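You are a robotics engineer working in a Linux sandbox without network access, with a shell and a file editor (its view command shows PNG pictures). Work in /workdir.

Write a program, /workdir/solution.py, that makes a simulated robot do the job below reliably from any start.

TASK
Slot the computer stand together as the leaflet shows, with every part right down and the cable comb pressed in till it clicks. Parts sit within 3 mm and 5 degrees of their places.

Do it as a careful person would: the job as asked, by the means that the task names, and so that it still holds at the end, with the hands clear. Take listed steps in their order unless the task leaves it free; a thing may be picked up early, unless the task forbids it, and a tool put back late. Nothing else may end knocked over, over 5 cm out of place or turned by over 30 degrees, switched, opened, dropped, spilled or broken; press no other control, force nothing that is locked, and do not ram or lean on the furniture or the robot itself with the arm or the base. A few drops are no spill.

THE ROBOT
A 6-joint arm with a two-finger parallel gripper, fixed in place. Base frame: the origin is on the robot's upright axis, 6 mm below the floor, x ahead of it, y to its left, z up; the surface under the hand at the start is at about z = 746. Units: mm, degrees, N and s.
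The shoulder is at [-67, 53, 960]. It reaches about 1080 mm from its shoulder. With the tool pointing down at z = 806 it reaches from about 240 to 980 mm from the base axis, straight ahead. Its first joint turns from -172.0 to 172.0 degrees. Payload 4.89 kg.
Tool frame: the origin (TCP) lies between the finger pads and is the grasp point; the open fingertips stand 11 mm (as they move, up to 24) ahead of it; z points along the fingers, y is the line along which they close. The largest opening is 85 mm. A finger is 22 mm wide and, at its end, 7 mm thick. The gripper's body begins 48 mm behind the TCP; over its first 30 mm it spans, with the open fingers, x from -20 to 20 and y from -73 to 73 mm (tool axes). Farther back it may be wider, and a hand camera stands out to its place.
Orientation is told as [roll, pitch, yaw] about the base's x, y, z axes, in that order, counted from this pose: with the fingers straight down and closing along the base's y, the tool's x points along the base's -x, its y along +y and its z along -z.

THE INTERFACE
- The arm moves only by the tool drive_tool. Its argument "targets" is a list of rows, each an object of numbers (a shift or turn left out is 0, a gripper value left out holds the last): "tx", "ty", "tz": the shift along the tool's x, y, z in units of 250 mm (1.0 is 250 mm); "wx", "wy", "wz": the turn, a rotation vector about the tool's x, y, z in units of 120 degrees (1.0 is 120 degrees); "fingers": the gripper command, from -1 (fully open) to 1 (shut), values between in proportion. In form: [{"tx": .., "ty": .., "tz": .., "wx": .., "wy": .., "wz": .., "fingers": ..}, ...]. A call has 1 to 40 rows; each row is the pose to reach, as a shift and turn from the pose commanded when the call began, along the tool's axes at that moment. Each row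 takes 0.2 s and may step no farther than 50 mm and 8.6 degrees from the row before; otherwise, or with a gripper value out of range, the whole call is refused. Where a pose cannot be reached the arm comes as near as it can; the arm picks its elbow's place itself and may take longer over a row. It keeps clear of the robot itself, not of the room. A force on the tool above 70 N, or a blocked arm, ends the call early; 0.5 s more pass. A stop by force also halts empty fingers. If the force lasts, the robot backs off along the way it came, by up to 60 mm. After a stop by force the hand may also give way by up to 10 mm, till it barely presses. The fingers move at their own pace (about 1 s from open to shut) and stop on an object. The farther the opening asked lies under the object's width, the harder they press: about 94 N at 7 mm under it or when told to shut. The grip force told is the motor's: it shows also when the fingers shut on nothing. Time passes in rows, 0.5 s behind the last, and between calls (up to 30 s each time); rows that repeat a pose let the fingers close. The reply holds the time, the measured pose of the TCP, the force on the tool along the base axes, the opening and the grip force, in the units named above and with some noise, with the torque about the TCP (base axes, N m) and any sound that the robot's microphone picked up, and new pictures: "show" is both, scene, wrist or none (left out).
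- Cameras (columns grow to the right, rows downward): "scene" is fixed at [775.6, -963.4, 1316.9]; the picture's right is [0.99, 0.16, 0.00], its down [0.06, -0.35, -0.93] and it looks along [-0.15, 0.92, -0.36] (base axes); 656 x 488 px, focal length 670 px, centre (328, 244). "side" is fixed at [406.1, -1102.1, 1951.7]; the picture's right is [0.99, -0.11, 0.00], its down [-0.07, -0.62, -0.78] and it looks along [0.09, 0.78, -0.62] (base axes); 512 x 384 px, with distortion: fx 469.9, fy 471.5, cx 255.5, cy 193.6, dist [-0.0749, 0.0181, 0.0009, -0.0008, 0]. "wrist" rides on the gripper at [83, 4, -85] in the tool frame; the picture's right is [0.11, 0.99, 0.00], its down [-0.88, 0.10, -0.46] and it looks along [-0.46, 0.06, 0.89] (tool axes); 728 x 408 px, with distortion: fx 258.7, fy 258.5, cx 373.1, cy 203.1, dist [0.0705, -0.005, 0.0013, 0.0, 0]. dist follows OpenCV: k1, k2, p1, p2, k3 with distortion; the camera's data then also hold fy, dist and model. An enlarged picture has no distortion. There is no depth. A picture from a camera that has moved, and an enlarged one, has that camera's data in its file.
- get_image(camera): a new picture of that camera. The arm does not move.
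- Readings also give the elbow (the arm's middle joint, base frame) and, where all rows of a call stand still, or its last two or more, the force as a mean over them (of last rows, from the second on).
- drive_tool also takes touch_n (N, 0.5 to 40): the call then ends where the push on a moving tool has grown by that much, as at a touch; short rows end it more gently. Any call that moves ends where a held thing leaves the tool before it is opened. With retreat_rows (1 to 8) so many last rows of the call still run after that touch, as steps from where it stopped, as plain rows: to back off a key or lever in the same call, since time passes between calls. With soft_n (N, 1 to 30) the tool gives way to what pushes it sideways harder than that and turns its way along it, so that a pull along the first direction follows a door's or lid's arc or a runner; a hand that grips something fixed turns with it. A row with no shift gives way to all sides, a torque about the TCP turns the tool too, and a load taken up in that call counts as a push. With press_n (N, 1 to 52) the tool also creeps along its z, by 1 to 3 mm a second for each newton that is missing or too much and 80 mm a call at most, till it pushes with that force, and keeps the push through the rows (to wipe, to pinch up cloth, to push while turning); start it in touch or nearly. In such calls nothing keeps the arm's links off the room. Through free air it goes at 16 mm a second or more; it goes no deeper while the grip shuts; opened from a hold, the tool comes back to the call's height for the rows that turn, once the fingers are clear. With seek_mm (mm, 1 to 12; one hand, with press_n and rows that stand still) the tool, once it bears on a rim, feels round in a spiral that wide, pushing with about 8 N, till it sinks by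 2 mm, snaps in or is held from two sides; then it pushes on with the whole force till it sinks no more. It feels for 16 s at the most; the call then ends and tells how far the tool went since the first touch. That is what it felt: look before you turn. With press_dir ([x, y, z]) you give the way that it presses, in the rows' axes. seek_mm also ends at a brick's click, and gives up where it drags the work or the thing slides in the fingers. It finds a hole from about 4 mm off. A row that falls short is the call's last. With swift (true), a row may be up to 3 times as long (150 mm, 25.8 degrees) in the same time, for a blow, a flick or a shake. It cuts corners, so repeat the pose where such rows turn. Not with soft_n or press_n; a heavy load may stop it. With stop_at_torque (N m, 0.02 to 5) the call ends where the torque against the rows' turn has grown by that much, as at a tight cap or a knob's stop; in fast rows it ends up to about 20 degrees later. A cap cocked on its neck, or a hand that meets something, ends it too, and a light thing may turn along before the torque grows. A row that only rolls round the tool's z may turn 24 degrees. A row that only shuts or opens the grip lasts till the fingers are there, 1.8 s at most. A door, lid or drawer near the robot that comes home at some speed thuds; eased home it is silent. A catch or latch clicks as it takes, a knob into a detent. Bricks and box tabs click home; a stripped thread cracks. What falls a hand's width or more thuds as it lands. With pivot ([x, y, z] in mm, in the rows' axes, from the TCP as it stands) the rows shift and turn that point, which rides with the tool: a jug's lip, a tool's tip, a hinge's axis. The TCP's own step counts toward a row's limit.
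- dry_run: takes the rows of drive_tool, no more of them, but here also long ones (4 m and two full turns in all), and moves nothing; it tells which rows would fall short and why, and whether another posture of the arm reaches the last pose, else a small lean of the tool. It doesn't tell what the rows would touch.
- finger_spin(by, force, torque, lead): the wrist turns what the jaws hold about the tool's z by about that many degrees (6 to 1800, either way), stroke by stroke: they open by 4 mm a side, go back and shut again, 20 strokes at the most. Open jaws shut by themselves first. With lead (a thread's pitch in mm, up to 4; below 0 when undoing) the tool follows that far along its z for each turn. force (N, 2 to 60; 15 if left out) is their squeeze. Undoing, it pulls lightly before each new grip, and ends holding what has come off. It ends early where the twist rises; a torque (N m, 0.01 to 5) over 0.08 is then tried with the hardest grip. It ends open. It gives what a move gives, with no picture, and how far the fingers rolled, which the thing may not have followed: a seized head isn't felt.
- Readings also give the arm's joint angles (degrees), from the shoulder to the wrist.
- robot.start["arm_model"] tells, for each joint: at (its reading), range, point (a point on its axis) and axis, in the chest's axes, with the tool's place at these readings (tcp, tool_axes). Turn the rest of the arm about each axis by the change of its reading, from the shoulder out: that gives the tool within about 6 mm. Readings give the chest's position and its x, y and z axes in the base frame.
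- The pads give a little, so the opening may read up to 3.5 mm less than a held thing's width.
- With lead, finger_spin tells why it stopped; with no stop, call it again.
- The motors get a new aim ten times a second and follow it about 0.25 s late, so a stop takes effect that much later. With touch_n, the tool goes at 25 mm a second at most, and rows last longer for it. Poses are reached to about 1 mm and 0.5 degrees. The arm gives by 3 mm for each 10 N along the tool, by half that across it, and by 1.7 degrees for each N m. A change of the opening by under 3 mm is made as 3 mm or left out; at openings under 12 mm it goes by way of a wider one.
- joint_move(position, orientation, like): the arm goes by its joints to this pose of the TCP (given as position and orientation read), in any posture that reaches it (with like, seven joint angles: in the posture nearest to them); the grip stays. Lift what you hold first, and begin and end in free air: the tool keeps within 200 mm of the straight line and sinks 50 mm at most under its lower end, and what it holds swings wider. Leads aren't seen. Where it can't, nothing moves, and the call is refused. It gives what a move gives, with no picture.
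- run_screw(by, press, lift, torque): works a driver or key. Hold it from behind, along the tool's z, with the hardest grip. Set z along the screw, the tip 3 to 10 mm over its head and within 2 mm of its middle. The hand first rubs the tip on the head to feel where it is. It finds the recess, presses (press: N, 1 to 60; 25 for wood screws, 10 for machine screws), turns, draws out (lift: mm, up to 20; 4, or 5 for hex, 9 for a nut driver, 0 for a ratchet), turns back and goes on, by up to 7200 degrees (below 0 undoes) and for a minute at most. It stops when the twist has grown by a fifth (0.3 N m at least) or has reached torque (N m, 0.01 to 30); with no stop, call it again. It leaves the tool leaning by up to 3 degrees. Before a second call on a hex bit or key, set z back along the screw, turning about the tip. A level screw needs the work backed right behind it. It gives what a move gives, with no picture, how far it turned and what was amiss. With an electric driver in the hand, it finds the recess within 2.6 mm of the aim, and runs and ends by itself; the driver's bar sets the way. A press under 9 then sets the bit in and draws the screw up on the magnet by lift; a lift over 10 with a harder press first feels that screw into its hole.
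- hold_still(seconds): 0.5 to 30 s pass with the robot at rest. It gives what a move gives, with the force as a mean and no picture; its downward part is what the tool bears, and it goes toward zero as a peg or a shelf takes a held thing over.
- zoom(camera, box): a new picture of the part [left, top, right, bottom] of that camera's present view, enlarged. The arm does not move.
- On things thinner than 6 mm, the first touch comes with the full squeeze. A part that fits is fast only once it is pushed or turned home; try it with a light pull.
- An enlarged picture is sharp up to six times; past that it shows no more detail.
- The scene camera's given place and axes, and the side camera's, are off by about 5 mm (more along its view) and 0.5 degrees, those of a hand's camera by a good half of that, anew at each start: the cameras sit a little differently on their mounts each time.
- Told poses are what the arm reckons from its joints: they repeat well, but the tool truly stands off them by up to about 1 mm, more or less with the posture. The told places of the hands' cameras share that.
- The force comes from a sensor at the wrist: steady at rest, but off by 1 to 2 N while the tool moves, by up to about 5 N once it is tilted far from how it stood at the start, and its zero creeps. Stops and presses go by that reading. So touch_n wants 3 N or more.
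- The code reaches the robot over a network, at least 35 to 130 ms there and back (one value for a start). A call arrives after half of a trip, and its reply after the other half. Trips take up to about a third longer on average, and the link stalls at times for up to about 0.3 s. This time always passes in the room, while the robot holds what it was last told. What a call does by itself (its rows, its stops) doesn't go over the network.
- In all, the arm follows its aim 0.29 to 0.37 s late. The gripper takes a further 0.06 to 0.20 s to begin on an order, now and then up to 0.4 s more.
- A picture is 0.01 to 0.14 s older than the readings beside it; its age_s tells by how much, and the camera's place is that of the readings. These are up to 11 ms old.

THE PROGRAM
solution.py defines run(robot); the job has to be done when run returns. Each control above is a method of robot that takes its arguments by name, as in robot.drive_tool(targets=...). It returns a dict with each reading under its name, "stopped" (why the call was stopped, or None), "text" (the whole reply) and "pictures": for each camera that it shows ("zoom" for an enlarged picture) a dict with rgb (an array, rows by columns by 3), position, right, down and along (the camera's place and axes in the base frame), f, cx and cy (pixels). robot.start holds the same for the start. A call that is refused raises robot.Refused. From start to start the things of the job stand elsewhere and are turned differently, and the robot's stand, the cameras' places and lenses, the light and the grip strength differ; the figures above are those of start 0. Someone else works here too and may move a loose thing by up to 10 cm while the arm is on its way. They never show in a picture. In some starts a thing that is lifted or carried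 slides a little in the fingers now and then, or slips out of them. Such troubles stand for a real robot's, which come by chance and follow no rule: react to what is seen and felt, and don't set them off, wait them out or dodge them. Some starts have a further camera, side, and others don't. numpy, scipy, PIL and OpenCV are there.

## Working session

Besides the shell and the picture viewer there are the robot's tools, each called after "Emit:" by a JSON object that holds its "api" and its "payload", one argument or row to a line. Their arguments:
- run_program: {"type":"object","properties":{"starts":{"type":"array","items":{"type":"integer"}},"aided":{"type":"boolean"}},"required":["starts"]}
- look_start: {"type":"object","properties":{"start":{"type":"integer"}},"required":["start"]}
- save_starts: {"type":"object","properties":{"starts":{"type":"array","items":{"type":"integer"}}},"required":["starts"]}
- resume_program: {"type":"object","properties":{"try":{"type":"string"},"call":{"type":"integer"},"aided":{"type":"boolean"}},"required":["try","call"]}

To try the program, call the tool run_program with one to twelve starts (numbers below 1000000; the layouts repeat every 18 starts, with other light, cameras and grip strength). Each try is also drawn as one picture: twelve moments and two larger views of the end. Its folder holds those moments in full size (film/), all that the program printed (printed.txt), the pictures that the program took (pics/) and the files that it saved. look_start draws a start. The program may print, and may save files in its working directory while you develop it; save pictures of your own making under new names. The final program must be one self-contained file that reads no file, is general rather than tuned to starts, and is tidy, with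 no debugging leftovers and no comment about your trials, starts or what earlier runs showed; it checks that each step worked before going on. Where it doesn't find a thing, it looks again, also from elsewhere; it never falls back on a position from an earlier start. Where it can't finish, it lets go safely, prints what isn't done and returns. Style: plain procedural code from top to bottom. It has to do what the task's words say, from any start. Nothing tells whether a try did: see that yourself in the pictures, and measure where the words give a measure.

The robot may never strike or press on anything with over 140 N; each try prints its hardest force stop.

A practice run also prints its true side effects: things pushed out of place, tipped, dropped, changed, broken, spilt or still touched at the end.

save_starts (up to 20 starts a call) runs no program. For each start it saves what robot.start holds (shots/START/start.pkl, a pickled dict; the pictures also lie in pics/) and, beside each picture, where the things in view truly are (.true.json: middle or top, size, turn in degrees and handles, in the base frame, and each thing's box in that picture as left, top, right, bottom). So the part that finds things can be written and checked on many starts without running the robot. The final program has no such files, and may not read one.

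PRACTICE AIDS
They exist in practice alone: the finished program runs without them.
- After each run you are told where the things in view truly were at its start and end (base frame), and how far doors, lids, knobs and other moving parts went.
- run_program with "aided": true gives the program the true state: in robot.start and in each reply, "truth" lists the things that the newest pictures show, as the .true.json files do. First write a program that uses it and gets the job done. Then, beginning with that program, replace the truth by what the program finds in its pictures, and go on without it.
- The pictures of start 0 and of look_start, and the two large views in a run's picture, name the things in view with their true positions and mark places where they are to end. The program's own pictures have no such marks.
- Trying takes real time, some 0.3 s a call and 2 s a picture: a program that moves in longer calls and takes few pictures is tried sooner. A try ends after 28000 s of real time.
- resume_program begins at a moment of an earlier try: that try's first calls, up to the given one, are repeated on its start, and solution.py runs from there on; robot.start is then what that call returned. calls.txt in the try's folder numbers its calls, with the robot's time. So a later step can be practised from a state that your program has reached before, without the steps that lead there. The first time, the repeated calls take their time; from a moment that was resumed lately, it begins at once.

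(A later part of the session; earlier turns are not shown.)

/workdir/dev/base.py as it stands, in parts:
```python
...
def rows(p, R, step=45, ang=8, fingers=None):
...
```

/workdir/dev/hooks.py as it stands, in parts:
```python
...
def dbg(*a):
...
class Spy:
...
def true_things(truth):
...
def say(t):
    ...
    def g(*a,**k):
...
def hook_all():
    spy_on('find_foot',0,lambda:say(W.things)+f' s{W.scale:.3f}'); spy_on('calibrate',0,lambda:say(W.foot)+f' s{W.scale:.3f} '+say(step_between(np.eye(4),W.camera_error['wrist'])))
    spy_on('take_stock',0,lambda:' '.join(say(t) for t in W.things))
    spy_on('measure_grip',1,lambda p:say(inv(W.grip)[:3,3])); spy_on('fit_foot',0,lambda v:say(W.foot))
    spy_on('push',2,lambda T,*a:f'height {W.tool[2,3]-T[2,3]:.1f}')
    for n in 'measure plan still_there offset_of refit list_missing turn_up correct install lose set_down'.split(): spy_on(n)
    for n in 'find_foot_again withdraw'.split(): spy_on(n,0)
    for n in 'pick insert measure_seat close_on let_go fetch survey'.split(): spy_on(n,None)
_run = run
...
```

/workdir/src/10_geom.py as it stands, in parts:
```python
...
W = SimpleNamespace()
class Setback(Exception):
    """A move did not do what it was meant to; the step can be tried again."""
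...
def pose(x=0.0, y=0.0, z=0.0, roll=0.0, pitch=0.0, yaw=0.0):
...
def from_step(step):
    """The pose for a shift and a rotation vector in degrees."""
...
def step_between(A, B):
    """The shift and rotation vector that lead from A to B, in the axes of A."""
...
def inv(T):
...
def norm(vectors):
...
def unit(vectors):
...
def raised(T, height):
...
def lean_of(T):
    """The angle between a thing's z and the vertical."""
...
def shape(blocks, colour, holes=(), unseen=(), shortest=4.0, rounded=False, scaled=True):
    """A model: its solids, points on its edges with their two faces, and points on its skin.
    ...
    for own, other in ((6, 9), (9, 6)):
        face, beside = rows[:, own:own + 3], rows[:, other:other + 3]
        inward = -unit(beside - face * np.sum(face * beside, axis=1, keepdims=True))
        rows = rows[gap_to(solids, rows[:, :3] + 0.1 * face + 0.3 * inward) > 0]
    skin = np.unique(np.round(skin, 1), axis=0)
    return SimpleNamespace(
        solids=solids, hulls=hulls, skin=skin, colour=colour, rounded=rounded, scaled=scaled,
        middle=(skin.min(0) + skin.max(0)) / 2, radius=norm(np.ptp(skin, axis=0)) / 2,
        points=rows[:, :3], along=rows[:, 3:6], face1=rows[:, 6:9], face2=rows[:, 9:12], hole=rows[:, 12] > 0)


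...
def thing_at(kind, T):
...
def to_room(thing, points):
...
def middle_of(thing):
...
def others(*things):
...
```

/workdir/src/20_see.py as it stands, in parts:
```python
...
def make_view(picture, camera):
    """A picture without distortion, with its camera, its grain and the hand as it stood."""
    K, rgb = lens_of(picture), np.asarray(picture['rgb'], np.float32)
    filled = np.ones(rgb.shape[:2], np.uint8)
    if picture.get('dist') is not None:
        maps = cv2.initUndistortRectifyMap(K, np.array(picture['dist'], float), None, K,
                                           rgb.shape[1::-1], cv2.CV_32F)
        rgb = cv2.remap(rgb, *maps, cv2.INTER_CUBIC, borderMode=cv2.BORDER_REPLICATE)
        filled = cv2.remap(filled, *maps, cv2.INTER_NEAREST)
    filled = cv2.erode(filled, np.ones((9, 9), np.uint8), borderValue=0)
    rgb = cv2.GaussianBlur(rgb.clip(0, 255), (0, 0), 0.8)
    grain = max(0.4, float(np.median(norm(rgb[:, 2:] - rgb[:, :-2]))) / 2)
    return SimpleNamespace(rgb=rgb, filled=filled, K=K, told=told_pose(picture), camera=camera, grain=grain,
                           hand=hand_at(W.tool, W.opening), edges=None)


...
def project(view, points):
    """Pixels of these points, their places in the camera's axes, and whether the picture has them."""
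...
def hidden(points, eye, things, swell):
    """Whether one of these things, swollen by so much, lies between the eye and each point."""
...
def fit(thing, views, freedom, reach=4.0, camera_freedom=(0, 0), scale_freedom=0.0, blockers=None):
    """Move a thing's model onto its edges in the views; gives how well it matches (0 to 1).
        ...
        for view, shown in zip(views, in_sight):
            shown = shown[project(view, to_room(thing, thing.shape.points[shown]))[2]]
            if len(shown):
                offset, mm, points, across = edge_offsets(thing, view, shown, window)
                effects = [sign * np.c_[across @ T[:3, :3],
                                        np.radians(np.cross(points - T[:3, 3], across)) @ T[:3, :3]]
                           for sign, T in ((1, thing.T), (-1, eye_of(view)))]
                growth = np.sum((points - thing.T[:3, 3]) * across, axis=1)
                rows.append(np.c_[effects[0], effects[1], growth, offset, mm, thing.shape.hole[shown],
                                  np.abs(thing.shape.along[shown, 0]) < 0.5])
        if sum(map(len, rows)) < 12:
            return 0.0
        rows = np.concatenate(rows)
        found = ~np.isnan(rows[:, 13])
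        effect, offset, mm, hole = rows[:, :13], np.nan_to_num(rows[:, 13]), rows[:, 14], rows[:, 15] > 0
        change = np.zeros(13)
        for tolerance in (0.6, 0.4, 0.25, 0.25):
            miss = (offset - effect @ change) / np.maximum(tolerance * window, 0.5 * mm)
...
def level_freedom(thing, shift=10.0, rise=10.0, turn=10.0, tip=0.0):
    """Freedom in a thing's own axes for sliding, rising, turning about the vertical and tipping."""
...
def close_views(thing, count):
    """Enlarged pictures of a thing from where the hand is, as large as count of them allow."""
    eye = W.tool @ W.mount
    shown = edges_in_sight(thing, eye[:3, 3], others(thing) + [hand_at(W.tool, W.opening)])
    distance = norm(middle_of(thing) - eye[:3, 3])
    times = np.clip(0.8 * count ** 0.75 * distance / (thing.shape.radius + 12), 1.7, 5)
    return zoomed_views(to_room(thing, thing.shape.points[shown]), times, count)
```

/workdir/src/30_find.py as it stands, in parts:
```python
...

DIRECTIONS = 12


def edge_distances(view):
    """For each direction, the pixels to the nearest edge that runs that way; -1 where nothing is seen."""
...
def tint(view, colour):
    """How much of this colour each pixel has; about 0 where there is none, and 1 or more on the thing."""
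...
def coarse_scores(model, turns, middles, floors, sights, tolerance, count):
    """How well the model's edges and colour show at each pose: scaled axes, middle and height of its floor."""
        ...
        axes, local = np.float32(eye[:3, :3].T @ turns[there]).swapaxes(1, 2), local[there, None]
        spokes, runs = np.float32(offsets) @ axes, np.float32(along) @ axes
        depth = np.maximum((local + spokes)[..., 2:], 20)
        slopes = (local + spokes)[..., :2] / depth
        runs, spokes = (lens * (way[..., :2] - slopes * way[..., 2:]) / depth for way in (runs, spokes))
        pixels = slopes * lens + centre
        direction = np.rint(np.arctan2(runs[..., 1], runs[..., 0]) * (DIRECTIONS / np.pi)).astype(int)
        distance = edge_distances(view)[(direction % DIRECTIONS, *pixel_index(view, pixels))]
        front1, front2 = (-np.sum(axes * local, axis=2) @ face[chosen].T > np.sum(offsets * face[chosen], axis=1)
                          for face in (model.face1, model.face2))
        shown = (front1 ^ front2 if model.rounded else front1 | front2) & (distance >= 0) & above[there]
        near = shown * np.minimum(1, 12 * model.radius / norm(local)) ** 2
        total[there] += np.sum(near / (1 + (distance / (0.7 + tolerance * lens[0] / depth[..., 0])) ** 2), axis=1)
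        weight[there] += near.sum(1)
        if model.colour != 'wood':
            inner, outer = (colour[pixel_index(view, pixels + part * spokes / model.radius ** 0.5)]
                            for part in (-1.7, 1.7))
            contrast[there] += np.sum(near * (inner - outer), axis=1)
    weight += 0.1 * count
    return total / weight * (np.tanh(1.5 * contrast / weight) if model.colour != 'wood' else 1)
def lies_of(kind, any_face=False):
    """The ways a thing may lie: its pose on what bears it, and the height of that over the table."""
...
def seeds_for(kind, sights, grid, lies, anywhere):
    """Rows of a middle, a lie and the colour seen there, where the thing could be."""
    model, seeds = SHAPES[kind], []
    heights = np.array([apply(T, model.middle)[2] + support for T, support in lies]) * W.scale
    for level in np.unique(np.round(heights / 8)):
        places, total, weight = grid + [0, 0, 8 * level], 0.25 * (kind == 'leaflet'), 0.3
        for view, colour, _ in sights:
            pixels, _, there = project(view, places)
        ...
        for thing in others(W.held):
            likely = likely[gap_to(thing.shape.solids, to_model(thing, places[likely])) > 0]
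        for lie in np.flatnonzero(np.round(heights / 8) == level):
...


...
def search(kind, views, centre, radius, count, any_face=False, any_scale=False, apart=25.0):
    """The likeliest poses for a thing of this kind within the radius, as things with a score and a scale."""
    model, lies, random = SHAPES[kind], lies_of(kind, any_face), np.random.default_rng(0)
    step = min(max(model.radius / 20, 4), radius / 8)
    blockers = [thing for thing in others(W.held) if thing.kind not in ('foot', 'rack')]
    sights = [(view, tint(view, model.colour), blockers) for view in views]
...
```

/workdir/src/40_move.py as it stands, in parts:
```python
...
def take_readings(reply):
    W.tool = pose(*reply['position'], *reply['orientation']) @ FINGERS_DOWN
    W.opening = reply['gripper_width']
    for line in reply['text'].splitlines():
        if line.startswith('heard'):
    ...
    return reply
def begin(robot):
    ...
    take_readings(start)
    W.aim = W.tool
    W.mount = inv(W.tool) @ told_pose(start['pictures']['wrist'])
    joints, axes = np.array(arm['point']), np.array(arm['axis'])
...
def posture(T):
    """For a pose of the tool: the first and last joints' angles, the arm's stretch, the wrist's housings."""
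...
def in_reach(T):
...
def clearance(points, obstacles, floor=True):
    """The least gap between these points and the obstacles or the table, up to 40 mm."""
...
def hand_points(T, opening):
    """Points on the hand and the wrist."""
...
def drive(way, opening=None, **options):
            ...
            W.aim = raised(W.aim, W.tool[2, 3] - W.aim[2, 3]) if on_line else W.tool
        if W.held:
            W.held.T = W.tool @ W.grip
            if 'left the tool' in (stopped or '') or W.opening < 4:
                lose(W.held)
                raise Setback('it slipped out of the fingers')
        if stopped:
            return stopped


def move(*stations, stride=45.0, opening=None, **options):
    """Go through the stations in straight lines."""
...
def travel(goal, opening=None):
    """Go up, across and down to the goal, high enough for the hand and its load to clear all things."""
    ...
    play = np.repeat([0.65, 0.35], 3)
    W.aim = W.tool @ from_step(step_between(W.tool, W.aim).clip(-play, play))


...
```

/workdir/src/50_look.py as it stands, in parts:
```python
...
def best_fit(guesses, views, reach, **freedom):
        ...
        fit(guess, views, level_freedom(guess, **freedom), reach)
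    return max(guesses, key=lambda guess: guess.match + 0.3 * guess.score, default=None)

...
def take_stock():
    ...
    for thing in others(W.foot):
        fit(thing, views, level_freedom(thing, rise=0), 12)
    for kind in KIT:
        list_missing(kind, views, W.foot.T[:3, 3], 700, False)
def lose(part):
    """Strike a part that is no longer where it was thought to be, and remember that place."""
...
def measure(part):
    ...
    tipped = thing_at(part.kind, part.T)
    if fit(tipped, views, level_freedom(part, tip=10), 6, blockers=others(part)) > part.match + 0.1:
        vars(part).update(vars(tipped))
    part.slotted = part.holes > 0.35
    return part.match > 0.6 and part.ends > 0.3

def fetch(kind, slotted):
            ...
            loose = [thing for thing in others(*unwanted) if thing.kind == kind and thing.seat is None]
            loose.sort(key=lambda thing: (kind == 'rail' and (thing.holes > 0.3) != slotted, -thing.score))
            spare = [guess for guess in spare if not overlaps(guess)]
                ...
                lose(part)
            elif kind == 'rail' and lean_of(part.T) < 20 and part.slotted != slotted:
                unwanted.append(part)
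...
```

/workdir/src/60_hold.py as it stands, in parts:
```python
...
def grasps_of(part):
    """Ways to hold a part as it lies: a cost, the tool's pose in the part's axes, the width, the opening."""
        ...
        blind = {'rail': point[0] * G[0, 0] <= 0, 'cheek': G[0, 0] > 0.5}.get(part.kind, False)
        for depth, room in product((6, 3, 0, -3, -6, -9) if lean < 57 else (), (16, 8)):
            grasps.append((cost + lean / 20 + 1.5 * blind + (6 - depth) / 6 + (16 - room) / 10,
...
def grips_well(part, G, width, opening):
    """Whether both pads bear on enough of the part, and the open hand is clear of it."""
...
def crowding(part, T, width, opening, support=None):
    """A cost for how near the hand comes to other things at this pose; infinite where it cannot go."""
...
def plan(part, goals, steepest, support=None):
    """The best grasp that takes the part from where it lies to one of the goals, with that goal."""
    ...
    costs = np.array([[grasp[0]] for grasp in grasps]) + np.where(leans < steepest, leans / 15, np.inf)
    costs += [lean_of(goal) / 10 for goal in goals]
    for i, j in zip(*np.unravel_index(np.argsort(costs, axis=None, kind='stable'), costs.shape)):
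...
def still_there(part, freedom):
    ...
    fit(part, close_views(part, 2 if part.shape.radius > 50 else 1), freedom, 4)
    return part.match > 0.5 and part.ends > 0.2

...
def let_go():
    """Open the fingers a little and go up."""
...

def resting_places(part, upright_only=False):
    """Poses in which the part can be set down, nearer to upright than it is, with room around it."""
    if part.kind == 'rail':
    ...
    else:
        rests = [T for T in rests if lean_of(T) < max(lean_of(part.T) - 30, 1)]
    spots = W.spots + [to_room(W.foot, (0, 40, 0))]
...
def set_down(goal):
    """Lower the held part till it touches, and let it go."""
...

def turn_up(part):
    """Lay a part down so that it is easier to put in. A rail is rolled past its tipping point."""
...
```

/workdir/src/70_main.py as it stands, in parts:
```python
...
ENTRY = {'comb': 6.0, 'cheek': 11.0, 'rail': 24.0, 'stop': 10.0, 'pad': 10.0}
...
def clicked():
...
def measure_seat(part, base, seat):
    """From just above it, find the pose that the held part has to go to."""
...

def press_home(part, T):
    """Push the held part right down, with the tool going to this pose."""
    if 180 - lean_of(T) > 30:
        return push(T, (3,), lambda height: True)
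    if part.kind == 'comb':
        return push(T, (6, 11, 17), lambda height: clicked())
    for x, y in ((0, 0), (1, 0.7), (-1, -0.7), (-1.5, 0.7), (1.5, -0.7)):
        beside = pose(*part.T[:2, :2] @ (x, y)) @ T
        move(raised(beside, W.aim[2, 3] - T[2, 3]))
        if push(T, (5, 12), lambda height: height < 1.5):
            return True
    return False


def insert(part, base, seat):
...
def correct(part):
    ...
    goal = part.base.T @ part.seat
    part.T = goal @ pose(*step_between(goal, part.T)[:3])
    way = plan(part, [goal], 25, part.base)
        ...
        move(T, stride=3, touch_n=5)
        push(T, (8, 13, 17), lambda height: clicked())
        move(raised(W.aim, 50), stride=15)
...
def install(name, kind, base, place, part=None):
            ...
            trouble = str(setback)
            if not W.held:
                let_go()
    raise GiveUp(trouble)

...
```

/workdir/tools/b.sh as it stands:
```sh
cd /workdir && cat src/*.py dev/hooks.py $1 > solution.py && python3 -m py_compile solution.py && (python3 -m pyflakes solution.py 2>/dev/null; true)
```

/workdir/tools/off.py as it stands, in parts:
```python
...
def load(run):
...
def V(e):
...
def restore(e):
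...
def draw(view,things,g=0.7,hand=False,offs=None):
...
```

```bash
cd /workdir && cat tools/mont.py; cat > tools/sh.py <<'E'
exec(open('/workdir/tools/off.py').read())
# usage: sh.py run n1 n2 ... : pictures of these calls with the model state of the following picture
L=load(sys.argv[1]); ims=[]
for n in sys.argv[2:]:
    raw=n.endswith('r'); n=int(n.rstrip('r'))
    i=min(range(len(L)),key=lambda i:abs(L[i]['n']-n)); j=next((j for j in range(i,len(L)) if L[j]['tag']!=L[i]['tag']),i)
    restore(L[j]); v=V(L[i]); print(L[i]['n'],L[i]['tag']); ims.append(cv2.resize(draw(v,[] if raw else W.things),(640,360)))
if len(ims)%2 and len(ims)>1: ims.append(0*ims[0])
cv2.imwrite('/workdir/v/a.png',np.vstack([np.hstack(ims[k:k+2]) for k in range(0,len(ims),2)]))
E
python3 tools/sh.py runs/020_start0 349r 351r
```

```text
import sys, cv2, numpy as np
def mont(files, out, cols=2, w=None, gamma=1.0):
    ims=[cv2.imread(f) if isinstance(f,str) else f for f in files]
    if w: ims=[cv2.resize(i,(w,int(i.shape[0]*w/i.shape[1])),interpolation=cv2.INTER_AREA if w<i.shape[1] else cv2.INTER_CUBIC) for i in ims]
    H=max(i.shape[0] for i in ims); W=max(i.shape[1] for i in ims)
    rows=(len(ims)+cols-1)//cols
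    o=np.zeros((rows*H,cols*W,3),np.uint8)
    for k,i in enumerate(ims):
        o[k//cols*H:k//cols*H+i.shape[0],k%cols*W:k%cols*W+i.shape[1]]=i
    if gamma!=1: o=(255*(o/255.)**gamma).astype(np.uint8)
    cv2.imwrite(out,o)
if __name__=='__main__':
    out=sys.argv[1]; cols=int(sys.argv[2]); w=int(sys.argv[3]); g=float(sys.argv[4])
    mont(sys.argv[5:],out,cols,w or None,g)
349 install/fetch/measure
351 install/fetch/measure
```

View /workdir/v/a.png

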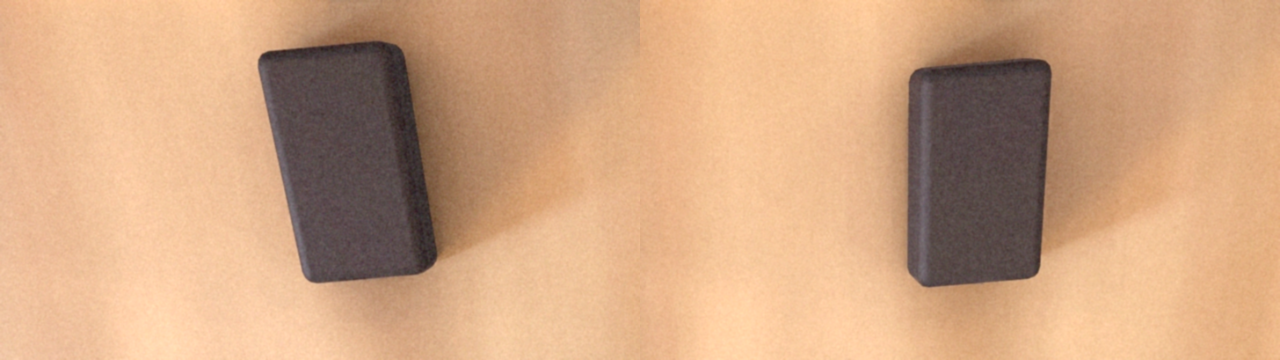

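```bash
cd /workdir && cat > tools/t_x.py <<'E'
exec(open('/workdir/tools/off.py').read())
L=load('runs/020_start0'); g=[e for e in L if e['n'] in (349,351)]
restore(g[0]); vs=[V(e) for e in g]; W.robot.truth=g[-1]['truth']
part=[t for t in W.things if t.kind=='pad' and t.seat is None][0]; print(say(part), W.table, [say(t) for t in W.things if t.kind=='rack'])
W.things=others(part)
f=search('pad',vs,middle_of(part),25,8,True,apart=0)
for t in f:
    a=say(t); fit(t,vs,level_freedom(t,rise=1.0),3); print(a,say(t))
fit(part,vs,level_freedom(part,rise=1.0),3); print(say(part))
cv2.imwrite('v/a.png',np.hstack([draw(v,[part])[:,150:600] for v in vs]))
E
python3 tools/t_x.py
```

```text
pad(496,501,773 l0 s0.34 m0.00 true-2+2-9) 745.5020069337918 ['rack(485,515,754 l0 s0.79 m0.00 h0.00 e0.00 true-1+0+0)']
pad(496,509,775 l50 s0.57 m0.00 true-2-6-11) pad(496,508,775 l50 s0.57 m0.38 true-2-5-11)
pad(501,503,774 l50 s0.57 m0.00 true-7-0-10) pad(498,503,778 l52 s0.57 m0.42 true-4+0-14)
pad(500,500,767 l50 s0.57 m0.00 true-6+3-3) pad(498,500,770 l52 s0.57 m0.52 true-4+3-6)
pad(495,507,767 l50 s0.55 m0.00 true-1-4-3) pad(494,508,769 l51 s0.55 m0.31 true-0-5-5)
pad(502,502,775 l50 s0.54 m0.00 true-8+1-11) pad(501,502,774 l50 s0.54 m0.31 true-7+1-10)
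pad(500,503,767 l50 s0.52 m0.00 true-6+0-3) pad(500,503,768 l50 s0.52 m0.26 true-6+0-4)
pad(498,507,774 l0 s0.52 m0.00 true-4-4-10) pad(496,505,771 l0 s0.52 m0.40 true-2-2-7)
pad(497,506,773 l90 s0.50 m0.00 true-3-3-9) pad(498,505,772 l90 s0.50 m0.38 true-4-2-8)
pad(495,503,773 l0 s0.34 m0.32 true-1+0-9)
```

View /workdir/v/a.png

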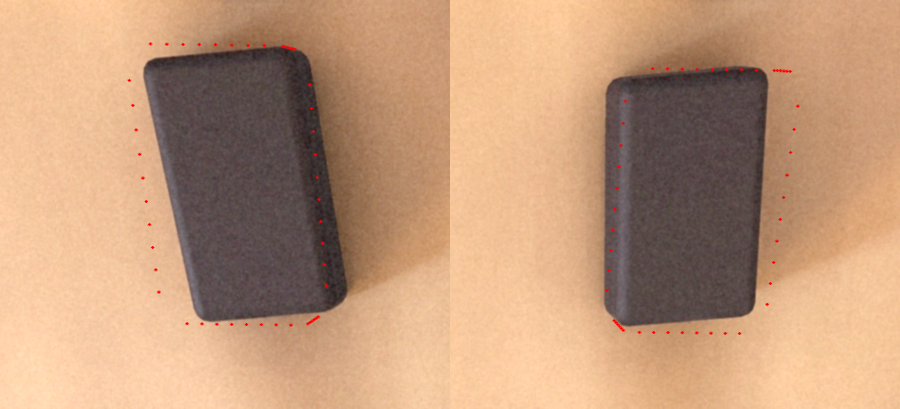

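```bash
cd /workdir && sed -i 's/to_model(thing, places\[likely\])) > 0\]/to_model(thing, places[likely])) > -4]/' src/30_find.py && python3 tools/t_x.py | sed -n 2,5p; cat > tools/t_y.py <<'E'
exec(open('/workdir/tools/off.py').read())
L=load('runs/020_start14'); e=[e for e in L if e['n']>50][0]; restore(e)
part=[t for t in W.things if t.kind=='comb'][0]; print(part.T, W.table)
P=resting_places(part); print(len(P)); G=grasps_of(part); print(len(G))
for c,g,w,o in sorted(G,key=lambda g:g[0]):
    l=180-lean_of(g)
    if l<63 and o-w>10 and grips_well(part,g,w,o) and abs(l-45)<1:
        T=part.T@g; p=hand_points(T,o); print(round(l),g[:3,3],in_reach(T),posture(T).last, hand_points(T,w)[:,2].min()-W.table,[(t.kind,round(clearance(p,[t],False))) for t in others(part) if clearance(p,[t],False)<10])
v=make_view(W.robot.start['pictures']['scene'],'scene'); cv2.imwrite('v/a.png',draw(v,W.things)[100:420])
E
python3 tools/t_y.py
```

```text
pad(494,510,767 l50 s0.57 m0.00 true+0-7-3) pad(493,509,768 l50 s0.57 m0.35 true+1-6-4)
pad(500,503,774 l50 s0.57 m0.00 true-6-0-10) pad(498,502,776 l52 s0.57 m0.42 true-4+1-12)
pad(498,501,759 l50 s0.56 m0.00 true-4+2+5) pad(498,497,758 l50 s0.56 m0.44 true-4+6+6)
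pad(493,509,758 l50 s0.56 m0.00 true+1-6+6) pad(492,510,760 l50 s0.56 m0.28 true+2-7+4)
[[ -0.79  -0.     0.61 535.54]
 [  0.61   0.     0.79 576.82]
 [ -0.     1.     0.   751.13]
 [  0.     0.     0.     1.  ]] 740.9014771155338
12
552
45 [ 0.   11.58 27.64] False 173.1590016621383 -2.645073313034459 [('leaflet', -62)]
45 [ 0.   11.58 27.64] False -6.840998337861673 -2.0874424993074854 [('leaflet', -53)]
45 [ 0.   13.85 29.91] False 173.1756202912721 -0.37489230359472003 [('leaflet', -61)]
45 [ 0.   13.85 29.91] False -6.824379708727886 0.1827385101322534 [('leaflet', -54)]
45 [ 0.   16.13 32.18] False 173.19215780243127 1.8952887058451324 [('leaflet', -58)]
45 [ 0.   16.13 32.18] False -6.807842197568725 2.452919519572106 [('leaflet', -53)]
45 [ 0.   18.4  34.45] False 173.2086147921732 4.165469715284871 [('leaflet', -57)]
45 [ 0.   18.4  34.45] False -6.791385207826794 4.723100529011845 [('leaflet', -54)]
```

View /workdir/v/a.png

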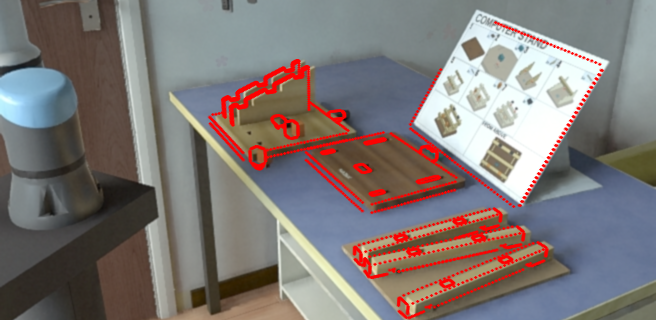

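```bash
cd /workdir && cat > tools/t_x.py <<'E'
exec(open('/workdir/tools/off.py').read())
L=load('runs/020_start0'); g=[e for e in L if e['n'] in (349,351)]
restore(g[0]); vs=[V(e) for e in g]; W.robot.truth=g[-1]['truth']
part=[t for t in W.things if t.kind=='pad' and t.seat is None][0]
W.things=others(part); part.T=raised(part.T,-9)
fit(part,vs,level_freedom(part,rise=3.0),5); print(say(part))
bl=[t for t in W.things if t.kind not in('foot','rack')]; S=[(v,tint(v,'black'),bl) for v in vs]
for tol,n in((3,40),(2,80),(.6,160)): print(coarse_scores(part.shape,part.T[None,:3,:3]*W.scale,middle_of(part)[None],np.array([W.table+16*W.scale]),S,tol,n))
print(len(part.shape.points),[(round(lean_of(T)),h) for T,h in lies_of('pad',True)])
f=search('pad',vs,middle_of(part),25,28,True,apart=0); print([(int(t.guess[5]),round(t.score,2)) for t in f])
E
python3 tools/t_x.py
```

```text
pad(495,502,763 l0 s0.34 m0.93 true-1+1+1)
[0.56]
[0.54]
[0.5]
264 [(90, 0), (90, 8.0), (90, 16.0), (50, 0), (50, 8.0), (50, 16.0), (90, 0), (90, 8.0), (90, 16.0), (62, 0), (62, 8.0), (62, 16.0), (0, 0), (0, 8.0), (0, 16.0), (180, 0), (180, 8.0), (180, 16.0), (0, 16.0)]
[(5, np.float64(0.57)), (4, np.float64(0.57)), (3, np.float64(0.56)), (5, np.float64(0.56)), (4, np.float64(0.56)), (13, np.float64(0.55)), (5, np.float64(0.54)), (14, np.float64(0.53)), (4, np.float64(0.52)), (7, np.float64(0.51))]
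```

```bash
cd /workdir && python3 - <<'E'
p='src/30_find.py'; s=open(p).read()
s=s.replace("""DIRECTIONS = 12
""","""DIRECTIONS = 12
OUTLOOKS = unit(np.array([way for way in product(range(-3, 4), repeat=3) if max(np.abs(way)) == 3]))
""")
s=s.replace("""        near = shown * np.minimum""","""        shown &= ~model.covered[:, chosen][np.argmax(toward @ OUTLOOKS.T, axis=1)]
        near = shown * np.minimum""")
s=s.replace("""        front1, front2 = (-np.sum(axes * local, axis=2) @ face[chosen].T > np.sum(offsets * face[chosen], axis=1)
""","""        toward = -np.sum(axes * local, axis=2)
        front1, front2 = (toward @ face[chosen].T > np.sum(offsets * face[chosen], axis=1)
""")
s=s.replace("""    step = min(max(model.radius / 20, 4), radius / 8)
""","""    step, alone = min(max(model.radius / 20, 4), radius / 8), thing_at(kind, pose())
    model.covered = np.array([hidden(to_room(alone, model.points), 1000 * way, [alone], -1) for way in OUTLOOKS])
""")
open(p,'w').write(s)
E
sed -i 's/^bl=/search("pad",[],middle_of(part),25,1)\nbl=/' tools/t_x.py; python3 tools/t_x.py | cut -c1-400; python3 tools/t_find.py runs/011_start{12,2,9}
```

```text
pad(495,502,763 l0 s0.34 m0.93 true-1+1+1)
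[0.56]
[0.54]
[0.5]
264 [(90, 0), (90, 8.0), (90, 16.0), (50, 0), (50, 8.0), (50, 16.0), (90, 0), (90, 8.0), (90, 16.0), (62, 0), (62, 8.0), (62, 16.0), (0, 0), (0, 8.0), (0, 16.0), (180, 0), (180, 8.0), (180, 16.0), (0, 16.0)]
[(4, np.float64(0.56)), (4, np.float64(0.55)), (5, np.float64(0.55)), (3, np.float64(0.55)), (5, np.float64(0.54)), (3, np.float64(0.54)), (4, np.float64(0.52)), (5, np.float64(0.52)), (7, np.float64(0.51)), (8, np.float64(0.51)), (3, np.float64(0.5)), (17, np.float64(0.5)), (18, np.float64(0.49))]
start12 foot 0.61(5,1) s+0.01 0.50(269,-5)!! s+0.10 3s |leaflet 0.67(2,0) next 0.45 3s |rack 0.82(1,-0) next 0.63 5s |cheek 0.75(1,0) 0.74(1,-0) next 0.38 4s |rail 0.75(1,0) 0.73(2,-0) 0.67(1,-0) next 0.56 5s |stop 0.57(1,-0) 0.34(1,-2) 3s |comb 0.52(0,-0) 8s |pad 0.60(1,-0) 0.56(1,3) next 0.34 8s
start2 foot 0.68(8,-1)!! s+0.01 0.46(293,89)!! s-0.04 3s |leaflet 0.57(15,-0) next 0.45 3s |rack 0.81(1,1) next 0.66 6s |cheek 0.66(1,0) 0.65(1,0) next 0.35 4s |rail 0.82(1,0) 0.78(1,-0) 0.76(1,-1) next 0.62 5s |stop 0.65(1,-2) 0.59(1,2) 5s |comb 0.51(1,-0) 1s |pad 0.45(0,-1) 0.37(309,-3)!! next 0.29 8s
start9 foot 0.69(5,0) s+0.00 0.45(274,83)!! s-0.01 3s |leaflet 0.62(1,1) next 0.40 3s |rack 0.83(2,-0) next 0.59 5s |cheek 0.76(1,0) 0.74(2,-0) next 0.37 4s |rail 0.84(1,1) 0.83(2,-0) 0.83(1,-0) next 0.60 5s |stop 0.70(2,-0) 0.58(1,1) 3s |comb 0.60(1,-2) 1s |pad 0.50(2,-2) 0.48(2,0) next 0.37 8s
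```

```bash
cd /workdir && cat >> tools/t_x.py <<'E'
ims=[]
for v in vs:
    e=edge_distances(v).min(0).astype(float); t=tint(v,'black')
    ims.append(np.dstack([(t*120).clip(0,255),(t*120).clip(0,255),255*(e<=0)]).astype(np.uint8)[:,150:600])
cv2.imwrite('v/a.png',np.hstack(ims))
E
python3 tools/t_x.py >/dev/null
```

```text
(no output)
```

View /workdir/v/a.png

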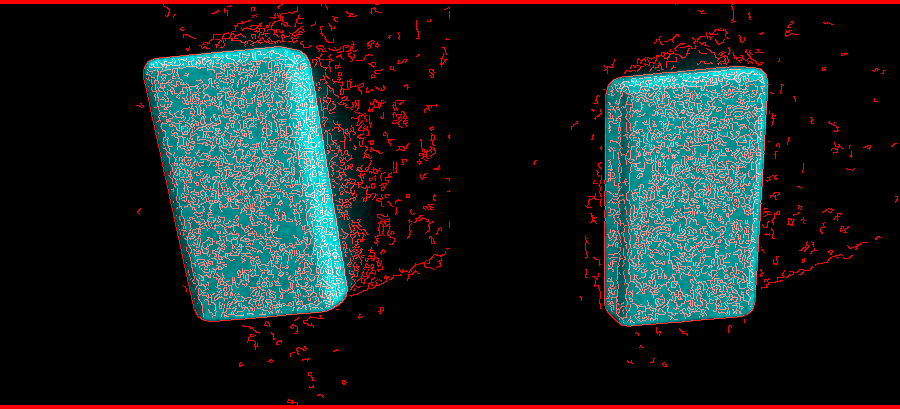

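```bash
cd /workdir && python3 - <<'E'
p='src/20_see.py'; s=open(p).read()
s=s.replace("""    filled = np.ones(rgb.shape[:2], np.uint8)
""","""    # A much enlarged picture is shrunk again, which evens out its grain.
    shrink = 4 if K[0, 0] > 1200 else 2 if K[0, 0] > 740 else 1
    rgb = cv2.resize(rgb, None, fx=1 / shrink, fy=1 / shrink, interpolation=cv2.INTER_AREA)
    K[:2] = (K[:2] + [0, 0, 0.5]) / shrink - [0, 0, 0.5]
    filled = np.ones(rgb.shape[:2], np.uint8)
""")
open(p,'w').write(s)
E
cat > tools/t_meas.py <<'E'
exec(open('/workdir/tools/off.py').read())
for run in sys.argv[1:]:
    L=load(run); groups=[]
    for i,e in enumerate(L):
        if e['tag'] in('stop','pad','comb') or e['tag'].endswith('/measure'):
            if i and L[i-1]['tag']==e['tag'] and len(groups[-1])<2: groups[-1].append(e)
            else: groups.append([e])
    out=run[9:]
    for g in groups:
        restore(g[0]); vs=[V(e) for e in g]
        tr=true_things(g[-1]['truth'])
        if not tr or g[0]['pic']['f']<1000: continue
        u=min(tr,key=lambda t:norm(project(vs[-1],middle_of(t)[None])[0][0]-np.array(vs[-1].rgb.shape[1::-1])/2)+99*(t.shape.radius>50)); k=u.kind
        if u.shape.radius>50: continue
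        W.things=[t for t in W.things if t.kind!=k or norm(middle_of(t)-middle_of(u))>15]
        t0=time.time(); f=search(k,vs,middle_of(u)+[4,-5,0],25,8,True,apart=0)
        for i,t in enumerate(f): t.i=i; fit(t,vs,level_freedom(t,rise=1.0),3)
        f.sort(key=lambda t:-t.match-.3*t.score)
        out+=f' |{k}'
        for t in f[:2]: out+=f' [#{t.i} {t.score:.2f} m{t.match:.2f} d{norm(middle_of(t)-middle_of(u)):.0f} l{lean_of(t.T):.0f}]'
    print(out,flush=True)
E
python3 tools/t_meas.py runs/020_start0 runs/011_start{12,2}; sed -i 's/shrink = 4 if K\[0, 0\] > 1200 else 2/shrink = 2/' src/20_see.py;  python3 tools/t_meas.py runs/020_start0 runs/011_start{12,2}
```

```text
start0 |comb [#0 0.64 m0.89 d2 l0] [#3 0.50 m0.76 d2 l180] |stop [#0 0.38 m0.79 d1 l0] [#3 0.36 m0.72 d1 l0] |stop [#0 0.48 m0.96 d2 l0] [#1 0.44 m0.69 d9 l180] |pad [#0 0.46 m0.96 d1 l0] [#2 0.37 m0.64 d10 l180] |pad [#0 0.49 m0.95 d1 l0] [#1 0.46 m0.95 d1 l0]
start12 |comb [#0 0.62 m0.90 d0 l0] [#1 0.57 m0.85 d0 l180] |stop [#0 0.70 m0.92 d1 l0] [#1 0.52 m0.63 d8 l180] |stop [#0 0.63 m0.92 d1 l0] [#1 0.59 m0.88 d0 l0] |pad [#0 0.64 m0.96 d0 l0] [#3 0.48 m0.67 d9 l180] |pad [#0 0.60 m0.94 d1 l0] [#1 0.54 m0.92 d1 l0]
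start2 |comb [#0 0.67 m0.87 d1 l0] [#1 0.62 m0.84 d1 l180]
start0 |comb [#0 0.62 m0.84 d2 l0] [#2 0.50 m0.71 d2 l180] |stop [#0 0.38 m0.79 d1 l0] [#3 0.36 m0.72 d1 l0] |stop [#0 0.48 m0.96 d2 l0] [#1 0.44 m0.69 d9 l180] |pad [#0 0.45 m0.94 d1 l0] [#1 0.37 m0.65 d10 l180] |pad [#0 0.49 m0.94 d1 l0] [#1 0.46 m0.93 d1 l0]
start12 |comb [#0 0.66 m0.83 d1 l0] [#1 0.60 m0.80 d0 l180] |stop [#0 0.70 m0.92 d1 l0] [#1 0.52 m0.63 d8 l180] |stop [#0 0.63 m0.92 d1 l0] [#1 0.59 m0.88 d0 l0] |pad [#0 0.65 m0.94 d0 l0] [#3 0.45 m0.63 d9 l180] |pad [#0 0.62 m0.95 d1 l0] [#1 0.54 m0.94 d1 l0]
start2 |comb [#0 0.73 m0.86 d1 l0] [#1 0.67 m0.80 d1 l180]
```

```bash
cd /workdir && python3 tools/sh.py runs/020_start0 146 147 152 166
```

```text
146 install/fetch/measure
147 install/fetch/measure
152 install/pick/still_there
166 install/insert/measure_seat/measure_grip
```

View /workdir/v/a.png

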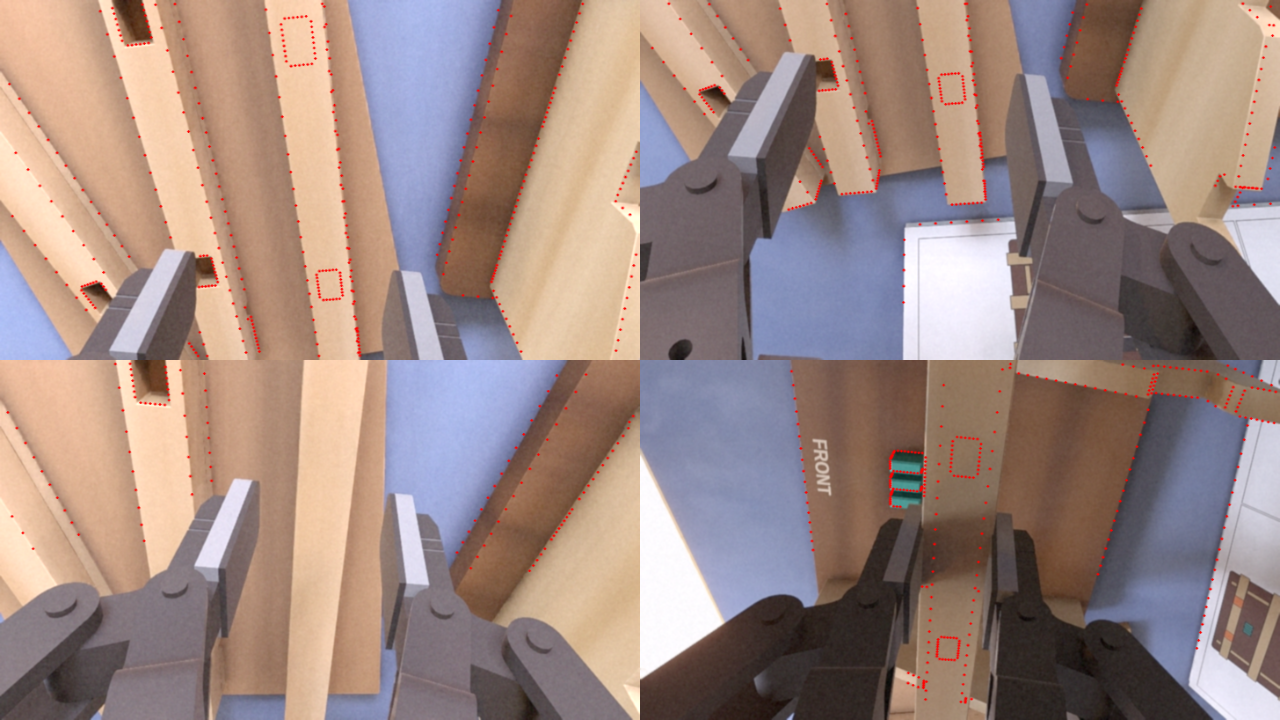

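```bash
cd /workdir && cat > tools/ed.py <<'E'
def sub(p, *pairs):
    p='/workdir/src/'+p; s=open(p).read()
    for a,b in zip(pairs[::2],pairs[1::2]):
        assert s.count(a)==1, (s.count(a), a)
        s=s.replace(a,b)
    open(p,'w').write(s)
def func(p, name, text):
    import re
    p='/workdir/src/'+p; s=open(p).read()
    m=re.search(r'^def '+name+r'\(.*?(?=\n\n\n|\Z)', s, re.S|re.M); assert m, name
    open(p,'w').write(s[:m.start()]+text.strip('\n')+s[m.end():] if text else s[:m.start()]+s[m.end()+3:])
E
python3 - <<'E'
exec(open('/workdir/tools/ed.py').read())
sub('10_geom.py', "hole=rows[:, 12] > 0)", "hole=rows[:, 12] > 0,\n        end=(np.abs(rows[:, 3]) < 0.5) & (rows[:, 12] == 0))")
sub('20_see.py', """thing.shape.hole[shown],
                                  np.abs(thing.shape.along[shown, 0]) < 0.5])""", """thing.shape.hole[shown],
                                  thing.shape.end[shown]])""",
"""    distance = norm(middle_of(thing) - eye[:3, 3])
""", """    shown = np.repeat(shown, 1 + 5 * thing.shape.end[shown] * (thing.kind == 'rail'))
    distance = norm(middle_of(thing) - eye[:3, 3])
""")
sub('40_move.py', "    W.opening = reply['gripper_width']\n", "    W.opening, W.force = reply['gripper_width'], np.array(reply['wrist_force'])\n",
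"    W.aim = W.tool\n    W.mount", "    W.aim, W.tare = W.tool, W.force\n    W.mount",
"    W.aim = W.tool @ from_step(step_between(W.tool, W.aim).clip(-play, play))\n", "    W.aim, W.tare = W.tool @ from_step(step_between(W.tool, W.aim).clip(-play, play)), W.force\n")
sub('50_look.py', "guess.match + 0.3 * guess.score, default", "guess.match + 0.3 * guess.score + 0.06 * (lean_of(guess.T) < 20),\n               default",
"""        fit(thing, views, level_freedom(thing, rise=0), 12)
""", """        thing.T[2, 3] = W.table
        fit(thing, views, level_freedom(thing, rise=0), 12)
""",
"""blockers=others(part)) > part.match + 0.1:
        vars(part).update(vars(tipped))
    part.slotted = part.holes > 0.35
    return part.match > 0.6 and part.ends > 0.3""", """blockers=others(part)) > max(part.match + 0.1, 0.7):
        vars(part).update(vars(tipped))
    return part.match > 0.6 and part.ends > 0.4""",
"(thing.holes > 0.3) != slotted", "(thing.holes > 0.35) != slotted",
"part.slotted != slotted", "(part.holes > 0.35) != slotted")
sub('60_hold.py', "part.ends > 0.2", "part.ends > 0.35",
"costs += [lean_of(goal) / 10 for goal in goals]", "costs += [lean_of(goal) / 10 + goal[:2, 2] @ unit(goal[:2, 3]) for goal in goals]",
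"def resting_places(part, upright_only=False):", "def resting_places(part):",
"nearer to upright than it is", "at least as upright as it is",
"lean_of(T) < max(lean_of(part.T) - 30, 1)]", "lean_of(T) < lean_of(part.T) + 5]",
"""        for depth, room in""", """        cost -= 0.5 * point[0] * part.T[2, 0] * (part.kind == 'rail')
        for depth, room in""")
func('70_main.py','push','''
def push(T, limit, home):
    """Push down harder and harder, till home(height over T) holds or the force is at its limit; then ease off.

    The aim gives way to any side force, so that the push stays straight.
    """
    start = W.aim
    for _ in range(16):
        force, height = W.force - W.tare, W.tool[2, 3] - T[2, 3]
        if force[2] > limit - 4 or force[2] > 18 and home(height) or height < -10:
            break
        if move(pose(*0.1 * force[:2], -min(5, (limit - force[2]) / 2.8)) @ W.aim, stride=2.6):
            break
    move(raised(start, W.tool[2, 3] - 1 - start[2, 3]), stride=4)
    return home(height)
''')
func('70_main.py','press_home','''
def press_home(part, T):
    """Push the held part right down, with the tool going to this pose."""
    if 180 - lean_of(T) > 30:
        return push(T, 15, lambda height: True)
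    if part.kind == 'comb':
        return push(T, 60, lambda height: clicked())
    for x, y in ((0, 0), (1, 0.7), (-1, -0.7), (-1.5, 0.7), (1.5, -0.7)):
        beside = pose(*part.T[:2, :2] @ (x, y)) @ T
        move(raised(beside, W.aim[2, 3] - T[2, 3]))
        if push(T, 42, lambda height: height < 1.2):
            return True
    return False
''')
func('70_main.py','insert','''
def feel_down(T, entry):
    """Lower the held part gently to this pose of the tool; gives the height at which it is stopped."""
    travel(raised(T, entry + 4))
    move(raised(T, -1), stride=2.5, touch_n=8)
    return W.tool[2, 3] - T[2, 3]


def insert(part, base, seat):
    """Bring the held part to its seat, feel for the opening and push the part in."""
    goal, entry, tries = measure_seat(part, base, seat), ENTRY[part.kind] * W.scale, []
    for x, y in ((0, 0), (0, 1.2), (0, -1.2), (1.5, 0), (-1.5, 0), (0, 3), (0, -3), (3.5, 0), (-3.5, 0)):
        T = goal @ pose(x, y) @ inv(W.grip)
        tries.append((feel_down(T, entry), T))
        if tries[-1][0] < entry - 3.5:
            break
        move(raised(W.aim, 6))
    else:
        height, T = min(tries, key=lambda entry: entry[0])
        if height > entry - 0.8:
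            move(raised(W.aim, 20))
            raise Setback('it did not go into its seat')
        feel_down(T, entry)
    press_home(part, T)
    part.base, part.seat = base, seat
    let_go()
''')
sub('70_main.py', "push(T, (8, 13, 17), lambda height: clicked())", "push(T, 64, lambda height: clicked())",
"part.T = goal @ pose(*step_between(goal, part.T)[:3])", "part.T = goal @ from_step(step_between(goal, part.T) * [1, 1, 1, 0, part.kind == 'rail', 0])",
"""            if not W.held:
                let_go()
""", """            put_aside() if W.held else let_go()
""",
"""    if W.held:
        places = [T for T in resting_places(W.held) if crowding(W.held, T @ inv(W.grip), W.opening, W.room) < np.inf]
        if places:
            set_down(places[0])
        else:
            move(raised(W.aim, W.table - W.aim[2, 3]), stride=4, touch_n=4)
            let_go()
""", """    if W.held:
        put_aside()
""")
sub('60_hold.py', "def turn_up(part):", '''def put_aside():
    """Set the held part down where there is room, or else on whatever is under it."""
    for place in sorted(resting_places(W.held), key=lambda T: round(T[2, :3] @ W.grip[2, :3], 1)):
        if crowding(W.held, place @ inv(W.grip), W.opening, W.room) < np.inf:
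            return set_down(place)
    move(raised(W.aim, W.table - W.aim[2, 3]), stride=4, touch_n=4)
    lose(W.held)
    let_go()


def turn_up(part):''')
E
sed -i "s/for n in 'pick insert/spy_on('feel_down',0)\n    for n in 'pick insert/" dev/hooks.py
cat > tools/rep.sh <<'E'
# short report of a run number
for d in /workdir/runs/$1_start${2:-*}; do echo "== ${d##*/}"; python3 - $d <<'P'
import sys,re
out=''
for l in open(sys.argv[1]+'/dbg.txt'):
    w=l.split()
    if len(w)<2: continue
    n,k=w[0],w[1]
    if k=='calibrate': out+=re.search(r'm0\.\d+',l).group()+' '+re.search(r' s[01]\.\d{3}',l).group()+' |'
    elif k=='measure' and 'False' in l: out+=f' notthere@{n}:{w[2].split("(")[0]}'
    elif k=='feel_down': out+=f' f{w[3]}'
    elif k=='push': out+=(' p' if 'True' in l else ' P!')+l.split('height ')[1].split()[0]
    elif k=='offset_of':
        v=[float(x) for x in l.split('[')[-1].split(']')[0].split()]
        if max(map(abs,v))>1.15: out+=f' off@{n}'+str(v).replace(' ','')
    elif k=='measure_grip': pass
    elif k=='install': out+=f' {w[2][0]}{w[3][0]}@{n}|'
    elif k in('correct','turn_up','find_foot_again'): out+=f' {k.upper()}@{n}'
    elif k=='!!': out+=f' !!{n} '+' '.join(w[2:])+';'
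    elif k=='real': out+=' '+' '.join(x.split('.')[0] for x in w[1:])
    elif 'Error' in l or 'File ' in l: out+='\n'+l.strip()
print(out[:1500])
P
done
E
sh tools/b.sh; sed -i '4,$d' tools/t_y.py; cat >> tools/t_y.py <<'E'
for k in range(2):
    t0=time.time(); way=plan(part,resting_places(part),63); print(say(way),lean_of(way.goal),180-lean_of(part.T@way.G),time.time()-t0); part.T=raised(way.goal,-3)
E
python3 tools/t_y.py | tail -2
```

```text
grasp at <0,16,16.1> w34 o50 goal lean 0 89.99999999999999 1.909095914243153e-06 0.1891789436340332
grasp at <0,17,25.8> w34 o50 goal lean 60 0.0 30.0 0.21150827407836914
```

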